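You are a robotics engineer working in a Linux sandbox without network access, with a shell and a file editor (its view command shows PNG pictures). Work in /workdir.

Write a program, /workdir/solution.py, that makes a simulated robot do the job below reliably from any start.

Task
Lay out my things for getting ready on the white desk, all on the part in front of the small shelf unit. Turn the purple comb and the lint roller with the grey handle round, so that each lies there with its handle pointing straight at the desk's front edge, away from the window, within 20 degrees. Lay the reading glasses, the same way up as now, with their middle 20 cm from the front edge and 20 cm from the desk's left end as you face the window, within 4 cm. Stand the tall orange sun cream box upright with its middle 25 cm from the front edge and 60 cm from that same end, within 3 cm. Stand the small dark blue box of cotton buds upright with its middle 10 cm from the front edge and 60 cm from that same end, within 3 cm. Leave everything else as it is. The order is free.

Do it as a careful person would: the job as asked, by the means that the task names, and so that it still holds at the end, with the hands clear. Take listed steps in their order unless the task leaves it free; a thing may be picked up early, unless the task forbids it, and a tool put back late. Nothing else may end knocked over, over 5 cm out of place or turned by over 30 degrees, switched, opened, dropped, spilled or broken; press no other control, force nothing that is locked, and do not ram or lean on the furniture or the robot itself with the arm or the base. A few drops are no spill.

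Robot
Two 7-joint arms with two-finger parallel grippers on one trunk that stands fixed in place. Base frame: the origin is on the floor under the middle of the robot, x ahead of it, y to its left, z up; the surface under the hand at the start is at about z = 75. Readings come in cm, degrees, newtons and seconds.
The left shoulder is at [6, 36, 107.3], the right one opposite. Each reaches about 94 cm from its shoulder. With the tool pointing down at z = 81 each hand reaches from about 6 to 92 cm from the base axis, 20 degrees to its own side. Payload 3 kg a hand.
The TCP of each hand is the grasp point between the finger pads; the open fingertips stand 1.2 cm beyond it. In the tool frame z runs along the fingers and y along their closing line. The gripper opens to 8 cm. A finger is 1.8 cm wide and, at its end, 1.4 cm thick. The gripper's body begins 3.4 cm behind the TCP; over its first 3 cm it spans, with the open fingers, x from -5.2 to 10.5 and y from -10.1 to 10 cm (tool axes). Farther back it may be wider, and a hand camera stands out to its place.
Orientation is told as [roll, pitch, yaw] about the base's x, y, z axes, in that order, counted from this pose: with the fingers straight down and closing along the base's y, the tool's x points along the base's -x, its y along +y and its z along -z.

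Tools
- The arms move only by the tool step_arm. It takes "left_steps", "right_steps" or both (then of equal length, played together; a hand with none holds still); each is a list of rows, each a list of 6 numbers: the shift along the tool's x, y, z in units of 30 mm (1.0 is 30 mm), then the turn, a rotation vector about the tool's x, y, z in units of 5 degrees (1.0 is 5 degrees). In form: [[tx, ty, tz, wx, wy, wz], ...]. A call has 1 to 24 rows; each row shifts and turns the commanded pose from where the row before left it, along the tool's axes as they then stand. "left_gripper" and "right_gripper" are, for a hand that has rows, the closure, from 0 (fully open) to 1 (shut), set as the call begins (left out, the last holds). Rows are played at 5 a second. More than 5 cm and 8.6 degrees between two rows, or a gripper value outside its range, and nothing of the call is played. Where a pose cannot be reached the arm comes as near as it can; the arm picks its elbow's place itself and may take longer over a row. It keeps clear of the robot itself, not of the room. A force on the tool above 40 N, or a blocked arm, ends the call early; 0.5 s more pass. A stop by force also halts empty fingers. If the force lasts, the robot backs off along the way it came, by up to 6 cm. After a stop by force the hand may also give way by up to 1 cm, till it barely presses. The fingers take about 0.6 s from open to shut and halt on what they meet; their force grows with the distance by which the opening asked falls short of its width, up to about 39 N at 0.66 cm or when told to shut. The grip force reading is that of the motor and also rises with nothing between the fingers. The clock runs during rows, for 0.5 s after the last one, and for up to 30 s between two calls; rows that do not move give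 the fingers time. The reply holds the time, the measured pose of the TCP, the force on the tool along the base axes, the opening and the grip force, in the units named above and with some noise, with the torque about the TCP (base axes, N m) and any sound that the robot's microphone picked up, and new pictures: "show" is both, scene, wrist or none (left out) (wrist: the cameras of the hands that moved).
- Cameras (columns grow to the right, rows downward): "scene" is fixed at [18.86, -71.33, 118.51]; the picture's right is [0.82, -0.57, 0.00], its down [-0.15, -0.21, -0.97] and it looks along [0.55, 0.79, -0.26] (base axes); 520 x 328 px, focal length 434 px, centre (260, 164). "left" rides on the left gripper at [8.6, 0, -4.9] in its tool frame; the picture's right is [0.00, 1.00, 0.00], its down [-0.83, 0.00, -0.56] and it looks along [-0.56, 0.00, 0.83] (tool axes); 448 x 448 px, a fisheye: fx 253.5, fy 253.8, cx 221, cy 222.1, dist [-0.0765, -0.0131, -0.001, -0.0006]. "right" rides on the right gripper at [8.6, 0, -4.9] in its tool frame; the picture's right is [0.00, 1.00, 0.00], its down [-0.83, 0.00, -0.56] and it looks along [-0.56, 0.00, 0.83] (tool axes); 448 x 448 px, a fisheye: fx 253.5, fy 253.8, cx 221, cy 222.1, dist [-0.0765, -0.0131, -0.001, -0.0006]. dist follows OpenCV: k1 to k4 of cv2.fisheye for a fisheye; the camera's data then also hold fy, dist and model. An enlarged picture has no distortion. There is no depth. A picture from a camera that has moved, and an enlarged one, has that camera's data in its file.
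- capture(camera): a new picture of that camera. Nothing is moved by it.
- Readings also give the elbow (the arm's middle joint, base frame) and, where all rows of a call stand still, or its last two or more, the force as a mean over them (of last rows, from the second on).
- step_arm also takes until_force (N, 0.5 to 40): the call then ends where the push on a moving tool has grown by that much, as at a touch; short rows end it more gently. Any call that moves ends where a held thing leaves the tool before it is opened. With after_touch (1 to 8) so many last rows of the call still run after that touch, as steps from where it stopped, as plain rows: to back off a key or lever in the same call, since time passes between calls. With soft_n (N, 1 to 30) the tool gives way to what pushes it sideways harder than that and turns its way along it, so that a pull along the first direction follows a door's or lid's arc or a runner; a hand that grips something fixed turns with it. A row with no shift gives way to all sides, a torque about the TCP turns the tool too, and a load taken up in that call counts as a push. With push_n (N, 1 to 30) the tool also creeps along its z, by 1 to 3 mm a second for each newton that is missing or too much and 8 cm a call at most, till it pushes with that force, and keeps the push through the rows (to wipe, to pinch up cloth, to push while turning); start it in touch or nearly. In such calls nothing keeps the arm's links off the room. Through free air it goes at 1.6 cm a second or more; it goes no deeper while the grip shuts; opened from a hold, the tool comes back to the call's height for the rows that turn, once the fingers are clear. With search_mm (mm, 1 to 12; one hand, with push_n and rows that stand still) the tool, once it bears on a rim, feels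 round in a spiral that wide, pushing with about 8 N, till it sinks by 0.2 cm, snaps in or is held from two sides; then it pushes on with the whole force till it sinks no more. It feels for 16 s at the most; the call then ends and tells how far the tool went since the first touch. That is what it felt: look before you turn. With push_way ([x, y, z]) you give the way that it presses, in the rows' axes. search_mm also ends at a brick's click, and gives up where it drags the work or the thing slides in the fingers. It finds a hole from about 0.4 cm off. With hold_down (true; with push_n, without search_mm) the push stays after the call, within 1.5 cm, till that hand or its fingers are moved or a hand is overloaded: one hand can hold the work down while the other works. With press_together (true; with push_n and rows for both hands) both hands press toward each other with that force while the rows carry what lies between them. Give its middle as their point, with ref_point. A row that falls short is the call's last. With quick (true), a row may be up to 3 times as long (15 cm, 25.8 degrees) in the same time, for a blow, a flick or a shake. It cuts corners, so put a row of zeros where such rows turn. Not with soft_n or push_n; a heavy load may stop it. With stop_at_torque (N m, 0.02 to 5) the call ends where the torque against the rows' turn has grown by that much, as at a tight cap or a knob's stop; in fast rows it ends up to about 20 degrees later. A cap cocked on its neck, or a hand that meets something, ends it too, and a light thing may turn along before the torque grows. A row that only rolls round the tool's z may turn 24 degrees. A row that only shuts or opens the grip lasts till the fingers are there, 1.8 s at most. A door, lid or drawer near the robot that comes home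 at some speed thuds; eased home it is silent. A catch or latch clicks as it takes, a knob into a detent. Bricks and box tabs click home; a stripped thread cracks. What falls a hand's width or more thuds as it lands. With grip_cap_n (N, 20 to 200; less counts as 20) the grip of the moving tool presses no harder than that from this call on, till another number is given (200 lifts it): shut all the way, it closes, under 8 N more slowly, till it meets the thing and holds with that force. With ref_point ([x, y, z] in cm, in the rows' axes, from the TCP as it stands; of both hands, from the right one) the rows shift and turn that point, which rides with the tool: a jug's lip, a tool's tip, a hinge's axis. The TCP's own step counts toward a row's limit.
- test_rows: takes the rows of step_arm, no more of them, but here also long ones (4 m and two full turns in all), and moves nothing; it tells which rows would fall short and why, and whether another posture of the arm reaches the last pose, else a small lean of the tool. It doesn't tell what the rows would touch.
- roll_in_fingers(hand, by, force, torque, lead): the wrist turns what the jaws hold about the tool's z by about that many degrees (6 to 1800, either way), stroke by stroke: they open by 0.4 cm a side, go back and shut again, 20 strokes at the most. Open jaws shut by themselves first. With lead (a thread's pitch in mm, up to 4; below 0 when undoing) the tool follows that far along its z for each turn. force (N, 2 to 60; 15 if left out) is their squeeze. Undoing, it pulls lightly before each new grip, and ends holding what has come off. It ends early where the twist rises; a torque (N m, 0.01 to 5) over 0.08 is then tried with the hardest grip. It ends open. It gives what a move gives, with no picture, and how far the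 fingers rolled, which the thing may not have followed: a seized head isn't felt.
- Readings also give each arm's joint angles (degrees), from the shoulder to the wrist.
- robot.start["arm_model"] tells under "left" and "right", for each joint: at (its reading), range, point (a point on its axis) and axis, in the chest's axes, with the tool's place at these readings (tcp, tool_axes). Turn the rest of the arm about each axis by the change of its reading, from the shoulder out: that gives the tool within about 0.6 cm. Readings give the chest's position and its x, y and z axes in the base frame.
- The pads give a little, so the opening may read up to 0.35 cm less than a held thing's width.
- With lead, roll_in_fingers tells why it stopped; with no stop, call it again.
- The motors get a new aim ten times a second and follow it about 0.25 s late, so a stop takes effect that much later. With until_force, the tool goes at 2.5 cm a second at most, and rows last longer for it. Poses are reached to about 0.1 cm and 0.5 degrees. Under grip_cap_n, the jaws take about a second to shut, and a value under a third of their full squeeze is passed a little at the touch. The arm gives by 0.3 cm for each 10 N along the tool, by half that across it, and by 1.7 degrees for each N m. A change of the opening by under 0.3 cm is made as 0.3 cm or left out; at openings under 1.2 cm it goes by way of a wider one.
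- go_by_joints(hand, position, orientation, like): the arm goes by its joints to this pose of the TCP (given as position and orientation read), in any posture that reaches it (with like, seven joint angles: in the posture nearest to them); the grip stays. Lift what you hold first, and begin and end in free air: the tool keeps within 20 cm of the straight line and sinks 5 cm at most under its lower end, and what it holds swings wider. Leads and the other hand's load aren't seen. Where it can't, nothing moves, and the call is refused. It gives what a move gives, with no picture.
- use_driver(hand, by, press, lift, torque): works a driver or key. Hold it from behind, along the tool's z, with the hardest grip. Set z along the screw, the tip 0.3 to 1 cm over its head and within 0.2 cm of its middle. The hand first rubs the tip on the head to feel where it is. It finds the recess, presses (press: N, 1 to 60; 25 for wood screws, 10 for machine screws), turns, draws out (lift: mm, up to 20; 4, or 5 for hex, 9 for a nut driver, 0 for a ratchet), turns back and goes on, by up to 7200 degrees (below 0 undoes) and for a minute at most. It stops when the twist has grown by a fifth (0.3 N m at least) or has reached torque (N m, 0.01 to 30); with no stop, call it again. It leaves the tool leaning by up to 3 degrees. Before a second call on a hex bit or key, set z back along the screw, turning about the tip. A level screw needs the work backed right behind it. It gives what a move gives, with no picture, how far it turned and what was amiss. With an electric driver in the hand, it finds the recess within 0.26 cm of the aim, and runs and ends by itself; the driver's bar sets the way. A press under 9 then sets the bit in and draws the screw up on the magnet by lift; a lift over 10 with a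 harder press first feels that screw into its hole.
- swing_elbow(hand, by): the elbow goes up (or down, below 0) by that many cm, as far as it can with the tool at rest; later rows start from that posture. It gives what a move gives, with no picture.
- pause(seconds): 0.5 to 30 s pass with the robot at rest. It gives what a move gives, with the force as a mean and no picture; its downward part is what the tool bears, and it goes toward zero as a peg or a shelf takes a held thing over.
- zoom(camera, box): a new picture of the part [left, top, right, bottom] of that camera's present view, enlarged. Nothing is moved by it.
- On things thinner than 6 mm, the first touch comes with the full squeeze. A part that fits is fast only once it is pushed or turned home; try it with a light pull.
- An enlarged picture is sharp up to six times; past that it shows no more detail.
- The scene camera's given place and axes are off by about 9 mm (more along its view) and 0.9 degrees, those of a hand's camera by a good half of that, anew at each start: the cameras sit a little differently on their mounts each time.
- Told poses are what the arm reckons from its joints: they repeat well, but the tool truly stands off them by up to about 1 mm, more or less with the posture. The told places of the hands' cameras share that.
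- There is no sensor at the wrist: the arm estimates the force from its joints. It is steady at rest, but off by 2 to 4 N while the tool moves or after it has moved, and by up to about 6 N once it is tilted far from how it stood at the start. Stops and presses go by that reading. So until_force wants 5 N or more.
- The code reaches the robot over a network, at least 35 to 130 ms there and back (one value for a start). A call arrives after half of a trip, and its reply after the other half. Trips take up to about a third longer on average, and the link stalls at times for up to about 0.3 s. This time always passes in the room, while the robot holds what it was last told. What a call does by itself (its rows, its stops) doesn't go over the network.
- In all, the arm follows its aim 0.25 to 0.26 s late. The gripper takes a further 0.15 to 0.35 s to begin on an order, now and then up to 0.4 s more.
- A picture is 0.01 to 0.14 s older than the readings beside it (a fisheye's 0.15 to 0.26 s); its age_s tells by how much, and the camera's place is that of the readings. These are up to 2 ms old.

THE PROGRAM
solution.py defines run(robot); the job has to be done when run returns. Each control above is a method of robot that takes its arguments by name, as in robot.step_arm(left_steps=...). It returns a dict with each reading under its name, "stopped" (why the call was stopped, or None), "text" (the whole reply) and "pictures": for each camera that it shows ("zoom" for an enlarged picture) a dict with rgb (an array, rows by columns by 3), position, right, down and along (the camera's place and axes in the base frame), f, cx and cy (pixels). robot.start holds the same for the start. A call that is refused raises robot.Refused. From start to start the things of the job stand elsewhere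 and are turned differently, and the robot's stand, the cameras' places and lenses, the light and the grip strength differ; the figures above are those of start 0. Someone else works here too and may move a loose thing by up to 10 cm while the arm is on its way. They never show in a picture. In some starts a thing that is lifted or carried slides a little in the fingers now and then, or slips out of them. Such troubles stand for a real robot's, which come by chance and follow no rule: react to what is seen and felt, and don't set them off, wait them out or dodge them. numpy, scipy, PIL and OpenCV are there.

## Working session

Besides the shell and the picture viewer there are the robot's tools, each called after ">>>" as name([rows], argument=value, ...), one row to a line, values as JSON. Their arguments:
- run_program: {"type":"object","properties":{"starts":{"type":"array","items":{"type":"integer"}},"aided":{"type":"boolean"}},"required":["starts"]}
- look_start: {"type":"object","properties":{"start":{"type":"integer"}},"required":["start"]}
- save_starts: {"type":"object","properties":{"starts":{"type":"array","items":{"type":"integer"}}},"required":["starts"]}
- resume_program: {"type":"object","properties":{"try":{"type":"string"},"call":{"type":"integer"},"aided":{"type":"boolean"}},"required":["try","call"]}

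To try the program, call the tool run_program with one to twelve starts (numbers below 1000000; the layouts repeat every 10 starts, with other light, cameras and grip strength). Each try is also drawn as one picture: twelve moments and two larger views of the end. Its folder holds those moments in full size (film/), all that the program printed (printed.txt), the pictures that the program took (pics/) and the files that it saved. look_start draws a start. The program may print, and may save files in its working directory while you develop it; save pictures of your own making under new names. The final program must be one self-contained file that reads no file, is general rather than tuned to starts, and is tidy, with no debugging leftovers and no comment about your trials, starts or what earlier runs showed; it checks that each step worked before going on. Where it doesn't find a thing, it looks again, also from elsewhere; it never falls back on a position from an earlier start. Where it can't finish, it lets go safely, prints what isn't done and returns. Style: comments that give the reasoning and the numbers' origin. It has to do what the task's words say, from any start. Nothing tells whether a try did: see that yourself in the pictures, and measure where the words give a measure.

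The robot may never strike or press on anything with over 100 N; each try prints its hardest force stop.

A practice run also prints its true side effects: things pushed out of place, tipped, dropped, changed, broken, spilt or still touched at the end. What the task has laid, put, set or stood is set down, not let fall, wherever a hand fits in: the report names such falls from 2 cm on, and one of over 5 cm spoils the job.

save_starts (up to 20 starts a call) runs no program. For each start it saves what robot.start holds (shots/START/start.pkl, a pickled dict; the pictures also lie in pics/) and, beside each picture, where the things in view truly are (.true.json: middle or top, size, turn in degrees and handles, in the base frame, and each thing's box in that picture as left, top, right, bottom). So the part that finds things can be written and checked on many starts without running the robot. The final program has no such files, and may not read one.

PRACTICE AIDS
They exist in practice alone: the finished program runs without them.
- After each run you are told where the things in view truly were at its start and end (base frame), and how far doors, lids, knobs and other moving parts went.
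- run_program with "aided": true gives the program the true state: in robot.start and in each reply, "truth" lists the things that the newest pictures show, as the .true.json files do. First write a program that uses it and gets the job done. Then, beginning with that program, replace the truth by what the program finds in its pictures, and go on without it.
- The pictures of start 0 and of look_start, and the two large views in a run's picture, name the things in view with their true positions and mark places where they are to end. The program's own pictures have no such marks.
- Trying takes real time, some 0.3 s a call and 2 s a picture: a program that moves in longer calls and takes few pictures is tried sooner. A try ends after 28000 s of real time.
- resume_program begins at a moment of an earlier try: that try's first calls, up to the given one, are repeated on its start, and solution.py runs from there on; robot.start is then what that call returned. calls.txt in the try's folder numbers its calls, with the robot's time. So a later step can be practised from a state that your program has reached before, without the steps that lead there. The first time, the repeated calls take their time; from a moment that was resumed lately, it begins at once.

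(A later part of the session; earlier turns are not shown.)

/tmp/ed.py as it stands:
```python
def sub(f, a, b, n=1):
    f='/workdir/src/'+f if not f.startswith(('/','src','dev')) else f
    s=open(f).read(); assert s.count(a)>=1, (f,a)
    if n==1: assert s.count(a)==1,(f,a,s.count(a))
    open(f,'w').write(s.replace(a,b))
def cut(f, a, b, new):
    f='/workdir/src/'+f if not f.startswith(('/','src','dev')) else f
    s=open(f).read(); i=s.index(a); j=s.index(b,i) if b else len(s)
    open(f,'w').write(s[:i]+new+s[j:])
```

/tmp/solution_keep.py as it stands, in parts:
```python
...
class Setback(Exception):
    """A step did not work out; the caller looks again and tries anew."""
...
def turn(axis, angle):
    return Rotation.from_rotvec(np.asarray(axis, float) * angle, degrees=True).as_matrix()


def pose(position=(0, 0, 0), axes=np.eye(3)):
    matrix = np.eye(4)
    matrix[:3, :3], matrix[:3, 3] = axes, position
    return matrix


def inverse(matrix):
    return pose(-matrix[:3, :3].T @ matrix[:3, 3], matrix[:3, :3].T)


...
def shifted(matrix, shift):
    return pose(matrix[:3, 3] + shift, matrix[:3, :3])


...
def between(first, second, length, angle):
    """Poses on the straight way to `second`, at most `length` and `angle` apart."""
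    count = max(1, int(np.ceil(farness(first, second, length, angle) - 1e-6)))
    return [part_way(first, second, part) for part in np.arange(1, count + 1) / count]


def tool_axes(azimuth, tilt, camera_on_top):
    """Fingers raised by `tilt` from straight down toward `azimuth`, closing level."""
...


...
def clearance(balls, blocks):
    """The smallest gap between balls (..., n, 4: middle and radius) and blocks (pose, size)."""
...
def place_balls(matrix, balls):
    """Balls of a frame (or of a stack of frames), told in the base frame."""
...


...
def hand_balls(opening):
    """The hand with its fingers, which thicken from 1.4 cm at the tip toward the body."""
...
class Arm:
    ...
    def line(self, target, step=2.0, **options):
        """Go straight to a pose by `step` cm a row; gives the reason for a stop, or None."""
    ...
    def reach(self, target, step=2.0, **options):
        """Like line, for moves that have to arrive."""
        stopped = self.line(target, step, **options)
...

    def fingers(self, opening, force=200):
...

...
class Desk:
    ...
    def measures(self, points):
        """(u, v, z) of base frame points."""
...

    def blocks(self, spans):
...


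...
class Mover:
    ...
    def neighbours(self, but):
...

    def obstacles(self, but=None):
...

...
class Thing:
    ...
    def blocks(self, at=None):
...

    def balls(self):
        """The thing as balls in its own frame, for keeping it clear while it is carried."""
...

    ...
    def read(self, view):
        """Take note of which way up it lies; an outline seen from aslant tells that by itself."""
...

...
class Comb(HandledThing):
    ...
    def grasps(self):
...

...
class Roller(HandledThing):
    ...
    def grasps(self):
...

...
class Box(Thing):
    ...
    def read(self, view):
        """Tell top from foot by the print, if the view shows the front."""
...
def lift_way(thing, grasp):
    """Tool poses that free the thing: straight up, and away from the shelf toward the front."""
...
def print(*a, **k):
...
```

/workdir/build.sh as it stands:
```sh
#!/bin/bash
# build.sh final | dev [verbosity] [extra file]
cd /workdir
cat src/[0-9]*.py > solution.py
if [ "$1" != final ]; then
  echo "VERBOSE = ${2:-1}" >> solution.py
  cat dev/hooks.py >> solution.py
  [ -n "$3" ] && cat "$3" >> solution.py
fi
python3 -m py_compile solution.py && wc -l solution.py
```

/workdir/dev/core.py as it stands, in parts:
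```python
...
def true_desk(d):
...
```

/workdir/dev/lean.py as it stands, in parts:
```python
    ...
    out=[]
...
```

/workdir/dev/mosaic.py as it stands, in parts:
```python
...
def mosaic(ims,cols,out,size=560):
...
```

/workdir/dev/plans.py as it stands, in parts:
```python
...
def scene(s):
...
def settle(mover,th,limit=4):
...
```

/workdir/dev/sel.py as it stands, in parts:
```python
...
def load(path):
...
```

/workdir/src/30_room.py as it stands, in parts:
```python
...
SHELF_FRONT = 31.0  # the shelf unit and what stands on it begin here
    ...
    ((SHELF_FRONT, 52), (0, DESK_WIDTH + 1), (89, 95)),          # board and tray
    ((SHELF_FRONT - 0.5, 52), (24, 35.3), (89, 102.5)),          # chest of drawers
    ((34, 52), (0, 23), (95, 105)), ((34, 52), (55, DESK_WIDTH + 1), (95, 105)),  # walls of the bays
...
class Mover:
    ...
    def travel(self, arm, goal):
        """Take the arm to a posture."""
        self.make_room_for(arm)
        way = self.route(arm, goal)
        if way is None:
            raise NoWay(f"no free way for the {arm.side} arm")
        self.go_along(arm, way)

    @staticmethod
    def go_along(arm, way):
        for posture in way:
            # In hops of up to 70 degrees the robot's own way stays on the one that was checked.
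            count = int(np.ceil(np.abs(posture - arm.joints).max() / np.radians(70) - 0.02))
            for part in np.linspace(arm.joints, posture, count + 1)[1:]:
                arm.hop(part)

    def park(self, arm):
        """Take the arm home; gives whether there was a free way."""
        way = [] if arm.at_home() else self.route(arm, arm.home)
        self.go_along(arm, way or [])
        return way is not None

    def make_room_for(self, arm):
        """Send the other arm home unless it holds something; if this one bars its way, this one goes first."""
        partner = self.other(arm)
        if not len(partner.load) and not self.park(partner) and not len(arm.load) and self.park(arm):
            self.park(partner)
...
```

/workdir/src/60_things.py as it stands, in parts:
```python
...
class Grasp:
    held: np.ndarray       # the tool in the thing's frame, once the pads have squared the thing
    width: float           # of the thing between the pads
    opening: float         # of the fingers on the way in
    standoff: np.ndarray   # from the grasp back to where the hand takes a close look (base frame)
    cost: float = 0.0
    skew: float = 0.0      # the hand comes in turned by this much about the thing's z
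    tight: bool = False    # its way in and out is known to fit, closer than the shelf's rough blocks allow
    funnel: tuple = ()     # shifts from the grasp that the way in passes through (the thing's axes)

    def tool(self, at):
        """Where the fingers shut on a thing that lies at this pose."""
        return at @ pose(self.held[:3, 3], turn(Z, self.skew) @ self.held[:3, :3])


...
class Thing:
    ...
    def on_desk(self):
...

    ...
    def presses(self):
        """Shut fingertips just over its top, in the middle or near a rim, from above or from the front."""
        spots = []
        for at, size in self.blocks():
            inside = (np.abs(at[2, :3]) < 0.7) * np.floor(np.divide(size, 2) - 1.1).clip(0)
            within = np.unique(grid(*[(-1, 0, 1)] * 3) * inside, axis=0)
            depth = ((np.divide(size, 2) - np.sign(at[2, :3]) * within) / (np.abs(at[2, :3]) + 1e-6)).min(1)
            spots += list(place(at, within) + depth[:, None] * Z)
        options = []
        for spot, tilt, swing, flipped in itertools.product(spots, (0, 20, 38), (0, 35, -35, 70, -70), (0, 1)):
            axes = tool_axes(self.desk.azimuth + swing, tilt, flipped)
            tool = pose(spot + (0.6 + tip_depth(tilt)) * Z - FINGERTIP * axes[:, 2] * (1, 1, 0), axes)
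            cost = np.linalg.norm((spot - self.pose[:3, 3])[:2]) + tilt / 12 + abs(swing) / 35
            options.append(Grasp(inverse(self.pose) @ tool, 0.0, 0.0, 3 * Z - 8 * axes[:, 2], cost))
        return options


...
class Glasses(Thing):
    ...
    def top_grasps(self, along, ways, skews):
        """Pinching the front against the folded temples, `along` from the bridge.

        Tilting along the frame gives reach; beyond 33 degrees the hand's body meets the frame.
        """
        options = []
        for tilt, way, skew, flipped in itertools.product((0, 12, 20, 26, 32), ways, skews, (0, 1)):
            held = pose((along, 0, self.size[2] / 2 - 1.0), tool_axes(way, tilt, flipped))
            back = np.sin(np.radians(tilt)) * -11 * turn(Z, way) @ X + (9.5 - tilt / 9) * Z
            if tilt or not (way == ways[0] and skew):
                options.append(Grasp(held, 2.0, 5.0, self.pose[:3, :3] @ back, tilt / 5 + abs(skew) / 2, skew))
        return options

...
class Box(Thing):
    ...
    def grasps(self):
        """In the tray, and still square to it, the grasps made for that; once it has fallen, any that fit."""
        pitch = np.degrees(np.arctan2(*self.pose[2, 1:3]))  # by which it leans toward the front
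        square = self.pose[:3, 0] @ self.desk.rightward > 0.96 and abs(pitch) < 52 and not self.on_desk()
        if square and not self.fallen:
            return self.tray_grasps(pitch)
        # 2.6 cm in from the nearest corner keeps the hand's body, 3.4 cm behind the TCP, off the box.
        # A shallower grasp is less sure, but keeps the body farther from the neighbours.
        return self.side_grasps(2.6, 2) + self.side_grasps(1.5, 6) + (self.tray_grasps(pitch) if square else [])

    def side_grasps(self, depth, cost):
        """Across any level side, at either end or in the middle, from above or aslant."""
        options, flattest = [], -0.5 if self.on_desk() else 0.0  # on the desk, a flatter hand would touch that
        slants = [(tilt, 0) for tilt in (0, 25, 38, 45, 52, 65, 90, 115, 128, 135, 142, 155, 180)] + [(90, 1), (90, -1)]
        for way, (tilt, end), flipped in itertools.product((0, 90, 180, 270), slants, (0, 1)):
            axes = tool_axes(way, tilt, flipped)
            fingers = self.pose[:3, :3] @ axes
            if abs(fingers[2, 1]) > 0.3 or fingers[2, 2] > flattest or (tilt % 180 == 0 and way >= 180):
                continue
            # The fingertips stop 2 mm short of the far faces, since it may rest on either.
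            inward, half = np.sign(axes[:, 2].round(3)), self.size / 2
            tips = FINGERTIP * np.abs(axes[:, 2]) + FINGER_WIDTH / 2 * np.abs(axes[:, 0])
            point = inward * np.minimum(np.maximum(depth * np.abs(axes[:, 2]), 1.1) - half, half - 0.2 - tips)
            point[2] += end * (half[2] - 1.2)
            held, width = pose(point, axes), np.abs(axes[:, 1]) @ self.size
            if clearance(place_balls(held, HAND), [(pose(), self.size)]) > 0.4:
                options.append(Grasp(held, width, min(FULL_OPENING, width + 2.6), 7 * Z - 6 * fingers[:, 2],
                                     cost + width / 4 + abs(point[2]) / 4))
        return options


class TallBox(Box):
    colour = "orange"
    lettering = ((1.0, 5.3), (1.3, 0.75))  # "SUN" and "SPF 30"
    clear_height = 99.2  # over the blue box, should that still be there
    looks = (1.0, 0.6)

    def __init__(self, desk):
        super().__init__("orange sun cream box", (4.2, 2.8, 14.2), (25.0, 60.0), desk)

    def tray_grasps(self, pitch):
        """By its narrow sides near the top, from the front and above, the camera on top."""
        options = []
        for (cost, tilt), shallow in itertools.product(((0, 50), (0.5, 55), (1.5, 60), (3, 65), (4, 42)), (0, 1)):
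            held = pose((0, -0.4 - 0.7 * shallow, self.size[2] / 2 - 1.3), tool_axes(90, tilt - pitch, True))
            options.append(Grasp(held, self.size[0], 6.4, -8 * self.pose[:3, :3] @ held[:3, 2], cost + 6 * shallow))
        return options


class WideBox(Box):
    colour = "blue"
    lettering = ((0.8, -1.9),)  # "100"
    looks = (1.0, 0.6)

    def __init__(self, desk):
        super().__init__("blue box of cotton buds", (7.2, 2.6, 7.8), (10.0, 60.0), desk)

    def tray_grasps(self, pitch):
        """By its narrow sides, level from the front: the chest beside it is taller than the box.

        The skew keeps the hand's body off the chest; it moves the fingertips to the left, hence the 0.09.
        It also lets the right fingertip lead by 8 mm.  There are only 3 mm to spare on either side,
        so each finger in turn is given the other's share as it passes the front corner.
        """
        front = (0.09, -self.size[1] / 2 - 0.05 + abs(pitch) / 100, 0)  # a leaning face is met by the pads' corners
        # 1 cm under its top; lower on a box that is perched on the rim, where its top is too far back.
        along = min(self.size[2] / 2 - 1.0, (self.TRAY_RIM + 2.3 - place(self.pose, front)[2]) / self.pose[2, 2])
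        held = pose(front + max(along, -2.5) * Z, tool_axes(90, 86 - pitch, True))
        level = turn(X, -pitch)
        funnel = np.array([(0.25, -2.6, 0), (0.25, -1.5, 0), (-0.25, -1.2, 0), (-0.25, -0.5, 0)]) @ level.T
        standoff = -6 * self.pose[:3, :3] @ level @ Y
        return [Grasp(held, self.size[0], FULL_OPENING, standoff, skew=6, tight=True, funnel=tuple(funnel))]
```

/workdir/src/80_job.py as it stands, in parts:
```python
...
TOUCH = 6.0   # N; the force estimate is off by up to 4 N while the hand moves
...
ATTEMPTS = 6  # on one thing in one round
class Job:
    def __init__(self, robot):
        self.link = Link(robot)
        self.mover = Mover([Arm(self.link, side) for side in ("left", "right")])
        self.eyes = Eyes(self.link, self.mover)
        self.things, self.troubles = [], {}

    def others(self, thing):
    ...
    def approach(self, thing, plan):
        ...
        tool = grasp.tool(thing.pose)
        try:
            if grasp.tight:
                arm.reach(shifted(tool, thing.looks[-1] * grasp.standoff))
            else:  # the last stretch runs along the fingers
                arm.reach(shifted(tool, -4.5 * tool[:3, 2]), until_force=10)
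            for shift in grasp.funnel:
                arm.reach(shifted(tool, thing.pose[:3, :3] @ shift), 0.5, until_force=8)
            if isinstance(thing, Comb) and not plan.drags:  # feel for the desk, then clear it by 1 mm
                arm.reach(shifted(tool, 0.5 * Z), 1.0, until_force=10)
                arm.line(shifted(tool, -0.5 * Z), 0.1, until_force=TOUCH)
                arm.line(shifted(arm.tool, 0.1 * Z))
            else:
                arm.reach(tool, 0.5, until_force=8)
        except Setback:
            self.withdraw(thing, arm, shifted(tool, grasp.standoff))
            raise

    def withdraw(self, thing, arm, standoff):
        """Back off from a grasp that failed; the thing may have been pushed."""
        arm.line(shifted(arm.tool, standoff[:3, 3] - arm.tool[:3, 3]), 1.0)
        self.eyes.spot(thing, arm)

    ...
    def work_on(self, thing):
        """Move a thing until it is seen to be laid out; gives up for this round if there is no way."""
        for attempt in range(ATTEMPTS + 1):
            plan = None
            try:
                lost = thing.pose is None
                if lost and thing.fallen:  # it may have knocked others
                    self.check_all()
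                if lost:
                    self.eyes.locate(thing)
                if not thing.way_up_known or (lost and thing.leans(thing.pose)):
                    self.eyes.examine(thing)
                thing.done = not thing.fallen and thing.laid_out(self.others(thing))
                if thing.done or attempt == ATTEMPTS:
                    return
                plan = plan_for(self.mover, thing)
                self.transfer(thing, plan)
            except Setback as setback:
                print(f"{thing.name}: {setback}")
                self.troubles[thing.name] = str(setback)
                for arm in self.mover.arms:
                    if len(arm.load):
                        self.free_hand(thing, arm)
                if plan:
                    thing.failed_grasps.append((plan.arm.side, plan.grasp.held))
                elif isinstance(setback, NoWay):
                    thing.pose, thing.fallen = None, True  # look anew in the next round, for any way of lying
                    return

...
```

```bash
cd /workdir; cat > /tmp/e5.py <<'E'
exec(open('/tmp/ed.py').read())
sub('80_job.py','''            if isinstance(thing, Comb) and not plan.drags:  # feel for the desk, then clear it by 1 mm
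                arm.reach(shifted(tool, 0.5 * Z), 1.0, until_force=10)
                arm.line(shifted(tool, -0.5 * Z), 0.1, until_force=TOUCH)
                arm.line(shifted(arm.tool, 0.1 * Z))
''','''            if isinstance(thing, Comb) and not plan.drags:
                arm.reach(shifted(tool, 0.5 * Z), 1.0, until_force=10)
                self.skim(arm)
''')
sub('80_job.py','''    def withdraw(self, thing, arm, standoff):''','''    @staticmethod
    def skim(arm):
        """Feel for the desk and clear it by about 1 mm; fingers that shut while they press on it jam."""
        if not arm.line(shifted(arm.tool, -1.8 * Z), 0.1, until_force=TOUCH):
            raise Setback("the desk was not felt")
        touch = arm.tool[2, 3]
        for _ in range(4):  # the first step may only take the strain off the arm
            if arm.tool[2, 3] < touch + 0.04:
                arm.line(shifted(arm.tool, 0.1 * Z))

    def withdraw(self, thing, arm, standoff):''')
E
python3 /tmp/e5.py
cat > /tmp/t6.py <<'E'
import sys; sys.argv=['x']; __name__='y'
exec(open('/workdir/dev/plans.py').read())
for k,c,pitch,head,roll in [(4,(33.5,38.4,96.3),61,-11,0),(4,(38.7,40.5,97.6),12,16,-14),(4,(38.7,40.5,97.6),19,16,0),(3,(33.5,46,95.9),23,-3,0),(3,(33.5,46,95.9),-23,-3,0)]:
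    mover=scene(0)
    for th in mover.things[:k]: settle(mover,th)
    th=mover.things[k]; th.fallen=True
    th.pose=th.last=pose(mover.desk.at(*c),turn(Z,mover.desk.azimuth-90+head)@turn(X,pitch)@turn(Y,roll))
    res=[]
    for g in th.grasps():
        tool=g.tool(th.pose); way_in=between(tool,shifted(tool,g.standoff),4,15); lifts=lift_way(th,g)
        bl=mover.desk.blocks(SHELF_UNIT)+mover.neighbours(th)
        cl=np.array([[clearance(place_balls(t,hand_balls(g.opening)),[b]) for b in bl] for t in [tool]+way_in+lifts])
        i,j=np.unravel_index(cl.argmin(),cl.shape)
        loaded = np.vstack([hand_balls(g.width), place_balls(inverse(g.held), th.balls())])
        res.append((round(float(cl.min()),2),int(i),int(j),'tcp',mover.desk.measures(tool[:3,3]),'dir',tool[:3,2].round(2),'cam up',round(tool[2,0],1),round(g.width,1),round(float(clearance(place_balls(lifts[-1],loaded),mover.obstacles(th))),1)))
    print(th.name,pitch,len(res),settle(mover,th))
    for r in sorted(res,key=lambda r:-r[0])[:3]: print('  ',*r)
E
python3 /tmp/t6.py; cat > /tmp/t5.py <<'E'
exec(open('/workdir/dev/core.py').read())
ims=[]
for r,t0,t1 in (('79',460,515),('80',500,565),('82',625,690)):
    d=load('runs/023_start'+r); k=true_desk(d); n=0
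    for i,e in enumerate(d['log']):
        m=k.measures(np.array(e['pic']['position']))
        if t0<e['state']['time_s']<t1 and (('examine' in e['stack']) or ('locate' in e['stack'] and 'close_up' in e['stack'] and m[0]>12)) and n<3:
            ims.append(up(e)); n+=1
mosaic(ims,3,'/workdir/view/a.png',280)
E
python3 /tmp/t5.py
```

```text
orange sun cream box 61 56 (False, ['NoWay'])
   0.04 0 2 tcp [28.49 37.43 99.47] dir [ 0.15 -0.03 -0.99] cam up 0.2 4.2 4.2
   0.04 0 2 tcp [28.49 37.43 99.47] dir [ 0.15 -0.03 -0.99] cam up -0.2 4.2 4.2
   -0.06 0 2 tcp [28.48 37.42 99.44] dir [-0.07  0.01 -1.  ] cam up -0.1 4.2 4.2
orange sun cream box 12 112 (False, ['NoWay'])
   -1.09 0 2 tcp [ 36.85  39.52 103.23] dir [ 0.85  0.07 -0.52] cam up -0.8 4.2 6.0
   -1.09 0 2 tcp [ 36.85  39.52 103.23] dir [ 0.85  0.07 -0.52] cam up 0.8 4.2 6.0
   -1.11 0 2 tcp [ 36.88  39.53 103.15] dir [ 0.78  0.03 -0.62] cam up -0.7 4.2 6.0
orange sun cream box 19 66 (True, ['r2', '(25,60 z+ -90)'])
   0.8 0 5 tcp [ 35.89  41.31 102.73] dir [ 0.79  0.23 -0.57] cam up 0.8 4.2 5.1
   0.77 0 5 tcp [ 35.89  41.31 102.73] dir [ 0.74  0.21 -0.64] cam up 0.8 4.2 5.1
   0.76 0 2 tcp [ 36.52  41.12 102.95] dir [ 0.64  0.18 -0.74] cam up 0.7 4.2 5.1
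blue box of cotton buds 23 57 (True, ['l2', '(10,60 z+ -90)'])
   1.27 0 2 tcp [32.07 45.93 98.33] dir [ 1.   -0.05 -0.03] cam up -1.0 7.2 4.9
   1.27 0 2 tcp [32.07 45.93 98.33] dir [ 1.   -0.05 -0.03] cam up 1.0 7.2 4.9
   1.27 0 2 tcp [32.07 45.93 98.33] dir [ 1.   -0.05 -0.03] cam up -1.0 7.2 4.9
blue box of cotton buds -23 57 (True, ['r2', '(13,46 y- -90)', 'r6', '(10,60 z+ -160)'])
   0.63 0 5 tcp [32.87 46.06 97.3 ] dir [ 1.    0.05 -0.07] cam up 1.0 7.2 7.3
   -0.19 0 4 tcp [33.95 46.02 97.95] dir [ 0.37 -0.02 -0.93] cam up -0.4 7.2 6.5
   -0.19 0 4 tcp [33.95 46.02 97.95] dir [ 0.37 -0.02 -0.93] cam up 0.4 7.2 6.5
```

View /workdir/view/a.png

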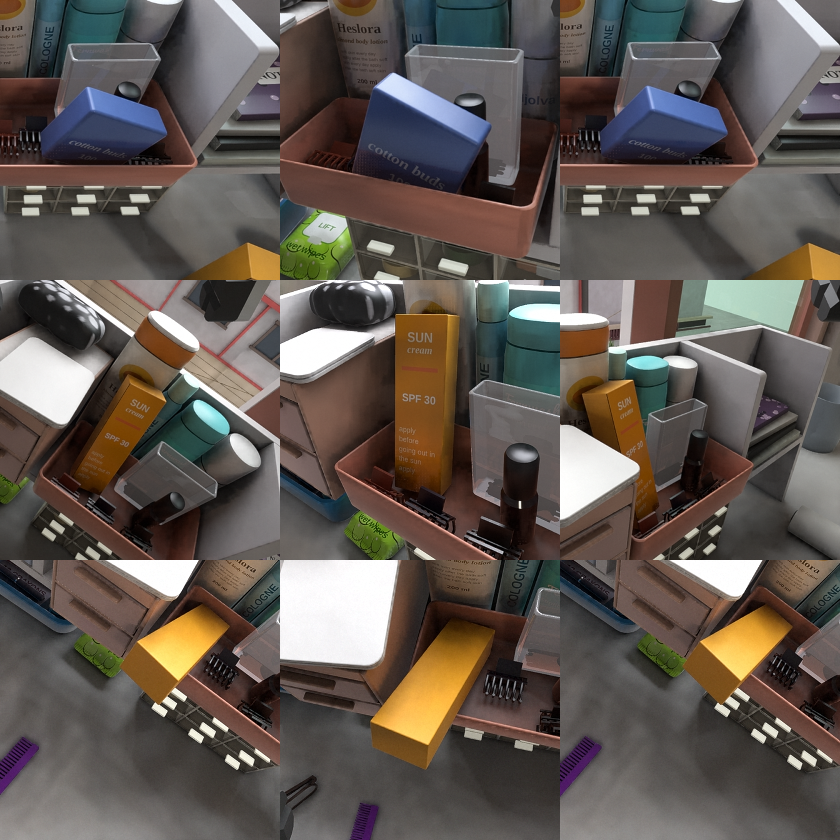

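```bash
cd /workdir; cat > /tmp/e6.py <<'E'
exec(open('/tmp/ed.py').read())
sub('30_room.py','((SHELF_FRONT - 0.5, 52), (24, 35.3), (89, 102.5)),          # chest of drawers','((SHELF_FRONT, 52), (24, 35.3), (89, 102.5)),                # chest of drawers')
sub('60_things.py','''    skew: float = 0.0      # the hand comes in turned by this much about the thing's z
''','''    skew: tuple = (0, 0, 0)  # the hand comes in turned by this much about the thing's axes
''')
sub('60_things.py','turn(Z, self.skew) @ self.held','turn(self.skew, 1) @ self.held')
sub('60_things.py','''                options.append(Grasp(held, 2.0, 5.0, self.pose[:3, :3] @ back, tilt / 5 + abs(skew) / 2, skew))''',
'''                options.append(Grasp(held, 2.0, 5.0, self.pose[:3, :3] @ back, tilt / 5 + abs(skew) / 2, (0, 0, skew)))''')
sub('60_things.py','skew=6, tight','skew=(0, 0, 6), tight')
sub('60_things.py','''        square = self.pose[:3, 0] @ self.desk.rightward > 0.96 and abs(pitch) < 52 and not self.on_desk()
''','''        askew = np.degrees(np.arccos(np.clip(self.pose[:3, 0] @ self.desk.rightward, -1, 1)))
        square = askew < self.most_askew and abs(pitch) < 52 and not self.on_desk()
''')
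sub('60_things.py','''    clear_height = 99.2  #''','''    most_askew = 32      # for its tray grasps to apply
    clear_height = 99.2  #''')
sub('60_things.py','''    lettering = ((0.8, -1.9),)  # "100"
''','''    lettering = ((0.8, -1.9),)  # "100"
    most_askew = 16
''')
sub('60_things.py','''        options, flattest = [], -0.5 if self.on_desk() else 0.0  # on the desk, a flatter hand would touch that
''','''        options = []
        most_roll, least_dip = (0.3, 0.5) if self.on_desk() else (0.65, 0.0)  # sines; the desk is in the hand's way
''')
sub('60_things.py','abs(fingers[2, 1]) > 0.3 or fingers[2, 2] > flattest or','abs(fingers[2, 1]) > most_roll or -fingers[2, 2] < least_dip or')
cut('60_things.py','''        """By its narrow sides near the top''','class WideBox','''        """By its narrow sides near the top, from the front and above, the camera on top.

        If it leans to one side, a hand that leaned as far would dip onto the chest: the pads then right it.
        """
        options, roll = [], np.degrees(np.arcsin(self.pose[2, 0]))
        tilts = ((0, 50), (0.5, 55), (1.5, 60), (3, 65), (4, 42))
        for (cost, tilt), shallow, righting in itertools.product(tilts, (0, 1), (0, 0.75) if abs(roll) > 5 else (0,)):
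            held = pose((0, -0.4 - 0.7 * shallow, self.size[2] / 2 - 1.3), tool_axes(90, tilt - pitch, True))
            options.append(Grasp(held, self.size[0], 6.4, -8 * self.pose[:3, :3] @ held[:3, 2],
                                 cost + 6 * shallow + 4 * righting, (0, righting * roll, 0)))
        return options


''')
E
python3 /tmp/e6.py; sed -i 's/(3,(33.5,46,95.9),23,-3,0),(3,(33.5,46,95.9),-23,-3,0)/(4,(38.7,40.5,97.6),0,16,-19),(3,(33.5,46,95.9),0,-3,23),(3,(33.5,46,95.9),8,-3,23)/' /tmp/t6.py; python3 /tmp/t6.py
```

```text
orange sun cream box 61 56 (True, ['l11', '(25,60 z+ 90)'])
   0.54 0 2 tcp [28.49 37.43 99.47] dir [ 0.15 -0.03 -0.99] cam up 0.2 4.2 4.6
   0.54 0 2 tcp [28.49 37.43 99.47] dir [ 0.15 -0.03 -0.99] cam up -0.2 4.2 4.6
   0.42 0 2 tcp [28.43 37.41 98.82] dir [ 0.98 -0.19 -0.07] cam up -1.0 4.2 4.6
orange sun cream box 12 132 (False, ['NoWay'])
   -0.32 0 2 tcp [ 36.81  39.58 103.02] dir [ 0.65  0.13 -0.75] cam up 0.7 4.2 5.9
   -0.38 0 2 tcp [ 36.81  39.58 103.02] dir [ 0.75  0.16 -0.65] cam up 0.8 4.2 5.9
   -0.43 0 2 tcp [ 36.81  39.58 103.02] dir [ 0.8   0.18 -0.58] cam up 0.8 4.2 5.9
orange sun cream box 19 134 (True, ['r2', '(25,60 z+ -90)'])
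   0.81 0 2 tcp [ 35.89  41.31 102.73] dir [ 0.83  0.24 -0.5 ] cam up 0.9 4.2 5.6
   0.8 0 5 tcp [ 35.89  41.31 102.73] dir [ 0.79  0.23 -0.57] cam up 0.8 4.2 5.6
   0.8 0 2 tcp [ 35.89  41.31 102.73] dir [ 0.87  0.25 -0.42] cam up 0.9 4.2 5.6
orange sun cream box 0 144 (False, ['NoWay'])
   -0.64 0 2 tcp [ 37.12  38.99 103.08] dir [ 0.66  0.13 -0.74] cam up 0.7 4.2 6.3
   -0.7 0 2 tcp [ 37.12  38.99 103.08] dir [ 0.75  0.16 -0.64] cam up 0.8 4.2 6.3
   -0.73 0 2 tcp [ 37.12  38.99 103.08] dir [ 0.8   0.18 -0.57] cam up 0.8 4.2 6.3
blue box of cotton buds 0 124 (True, ['r7', '(10,60 z+ -90)'])
   0.28 0 1 tcp [33.34 47.05 98.39] dir [ 1.   -0.05 -0.  ] cam up -0.9 7.2 4.7
   0.28 0 1 tcp [33.34 47.05 98.39] dir [ 1.   -0.05 -0.  ] cam up 0.9 7.2 4.7
   0.28 0 1 tcp [33.34 47.05 98.39] dir [ 1.   -0.05 -0.  ] cam up -0.9 7.2 4.7
blue box of cotton buds 8 112 (True, ['l7', '(10,60 z+ -90)'])
   0.2 0 1 tcp [32.72 47.05 98.4 ] dir [ 0.96  0.12 -0.26] cam up -0.9 7.2 4.6
   0.2 0 1 tcp [32.72 47.05 98.4 ] dir [ 0.96  0.12 -0.26] cam up 0.9 7.2 4.6
   0.2 0 1 tcp [32.72 47.05 98.4 ] dir [ 0.96  0.12 -0.26] cam up -0.9 7.2 4.6
```

```bash
cd /workdir; cat > /tmp/e7.py <<'E'
exec(open('/tmp/ed.py').read())
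cut('60_things.py','''        for (cost, tilt), shallow, righting''','class WideBox','''        for (cost, tilt), cramped, righting in itertools.product(tilts, (0, 1), (0, 0.75) if abs(roll) > 5 else (0,)):
            point = (0, -0.4, self.size[2] / 2 - 1.3) + cramped * np.array([0, -0.6, 0.6])
            held = pose(point, tool_axes(90, tilt - pitch, True))
            options.append(Grasp(held, self.size[0], 6.4 - 0.6 * cramped, -8 * self.pose[:3, :3] @ held[:3, 2],
                                 cost + 6 * cramped + 4 * righting, (0, righting * roll, 0)))
        return options


''')
E
python3 /tmp/e7.py; python3 /tmp/t6.py | grep -A1 orange;  timeout 500 python3 dev/lean.py | cut -c1-100
```

```text
orange sun cream box 61 56 (True, ['l11', '(25,60 z+ 90)'])
   0.54 0 2 tcp [28.49 37.43 99.47] dir [ 0.15 -0.03 -0.99] cam up 0.2 4.2 4.6
--
orange sun cream box 12 132 (True, ['l11', '(25,60 z+ -90)'])
   0.17 0 2 tcp [ 36.09  39.64 103.47] dir [ 0.65  0.13 -0.75] cam up 0.7 4.2 5.9
--
orange sun cream box 19 134 (True, ['r2', '(25,60 z+ -90)'])
   1.36 0 2 tcp [ 35.79  41.33 103.33] dir [ 0.74  0.21 -0.64] cam up 0.8 4.2 5.6
--
orange sun cream box 0 144 (False, ['NoWay'])
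   -0.52 0 2 tcp [ 37.16  38.77 103.65] dir [ 0.88  0.22 -0.42] cam up 0.9 4.2 6.3
blue b (35.4, 42.7, 96.7) -44 ['ok r2 r6 1s', 'ok l2 l7 1s', 'ok l2 l7 1s', 'ok l2 l8 1s', 'ok l2 l7
blue b (35.0, 42.7, 96.9) -46 ['ok r2 r6 1s', 'ok l2 l7 0s', 'ok l2 l7 1s', 'ok l2 l8 1s', 'ok l2 l7
blue b (35.8, 42.5, 96.5) -42 ['ok r2 r6 1s', 'ok l2 l7 1s', 'ok l2 r6 1s', 'ok r3 r6 1s', 'ok l2 r6
blue b (34.2, 42.6, 94.6) 25 ['ok l2 0s', 'ok l2 0s', 'ok l2 0s', 'ok l2 0s', 'ok l2 0s']
blue b (33, 42.6, 95.3) 45 ['ok r2 0s', 'ok l3 0s', 'ok l2 0s', 'ok l2 0s', 'ok l2 0s']
blue b (35.6, 42.6, 94.4) -12 ['ok l5 0s', 'ok l5 0s', 'ok l5 0s', 'ok l6 0s', 'ok l5 0s']
blue b (35.5, 42.6, 94.4) 12 ['ok l2 0s', 'ok l2 0s', 'ok l2 0s', 'ok l2 0s', 'ok l2 0s']
orange (34.1, 42.1, 95.2) 69 ['ok r7 1s', 'ok l8 1s', 'ok r7 1s', 'ok r7 0s', 'ok r7 1s']
orange (33.8, 41.4, 96.2) 62 ['ok r7 1s', 'ok l8 1s', 'ok r7 1s', 'ok r7 1s', 'ok r7 1s']
orange (34.2, 41.8, 95.0) 62 ['ok r7 1s', 'ok l8 1s', 'ok r7 1s', 'ok r7 1s', 'ok r7 1s']
orange (39.4, 41.6, 97.6) -18 ['ok l11 0s', 'ok l8 0s', 'ok l8 0s', 'ok r9 0s', 'ok l8 0s']
orange (37.4, 41.6, 97.4) 18 ['ok r2 0s', 'ok l2 0s', 'ok r2 0s', 'ok r2 0s', 'ok l2 0s']
orange (36, 41.6, 96.6) 40 ['ok r6 0s', 'ok l6 0s', 'ok r6 0s', 'ok r6 0s', 'ok r6 0s']
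orange (36.5, 41.6, 100.5) -40 ['ok l3 l9 2s', 'ok l6 0s', 'ok r12 1s', 'ok r17 1s', 'ok r13 1s']
```

```bash
cd /workdir; cat > /tmp/e8.py <<'E'
exec(open('/tmp/ed.py').read())
sub('80_job.py','''                    thing.pose, thing.fallen = None, True  # look anew in the next round, for any way of lying
''','''                    self.stuck.add(thing.name)
''')
sub('80_job.py','''        self.things, self.troubles = [], {}
''','''        self.things, self.troubles, self.stuck = [], {}, set()
''')
sub('80_job.py','''        for attempt in range(ATTEMPTS + 1):
            plan = None
''','''        if thing.name in self.stuck:  # it may have been seen wrongly: look anew, for any way of lying
            self.stuck.remove(thing.name)
            thing.pose, thing.fallen = None, True
        for attempt in range(ATTEMPTS + 1):
            plan = None
''')
sub('80_job.py','''                if thing.done or attempt == ATTEMPTS:
                    return
''','''                if thing.done:
                    return
                if attempt == ATTEMPTS:
                    break
''')
sub('80_job.py','''                    self.stuck.add(thing.name)
                    return
''','''                    break
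        self.stuck.add(thing.name)
''')
E
python3 /tmp/e8.py; sed -n '/def work_on/,/def check_all/p' src/80_job.py; ./build.sh dev 1
```

```text
    def work_on(self, thing):
        """Move a thing until it is seen to be laid out; gives up for this round if there is no way."""
        if thing.name in self.stuck:  # it may have been seen wrongly: look anew, for any way of lying
            self.stuck.remove(thing.name)
            thing.pose, thing.fallen = None, True
        for attempt in range(ATTEMPTS + 1):
            plan = None
            try:
                lost = thing.pose is None
                if lost and thing.fallen:  # it may have knocked others
                    self.check_all()
                if lost:
                    self.eyes.locate(thing)
                if not thing.way_up_known or (lost and thing.leans(thing.pose)):
                    self.eyes.examine(thing)
                thing.done = not thing.fallen and thing.laid_out(self.others(thing))
                if thing.done:
                    return
                if attempt == ATTEMPTS:
                    break
                plan = plan_for(self.mover, thing)
                self.transfer(thing, plan)
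            except Setback as setback:
                print(f"{thing.name}: {setback}")
                self.troubles[thing.name] = str(setback)
                for arm in self.mover.arms:
                    if len(arm.load):
                        self.free_hand(thing, arm)
                if plan:
                    thing.failed_grasps.append((plan.arm.side, plan.grasp.held))
                elif isinstance(setback, NoWay):
                    break
        self.stuck.add(thing.name)

    def check_all(self):
2231 solution.py
```

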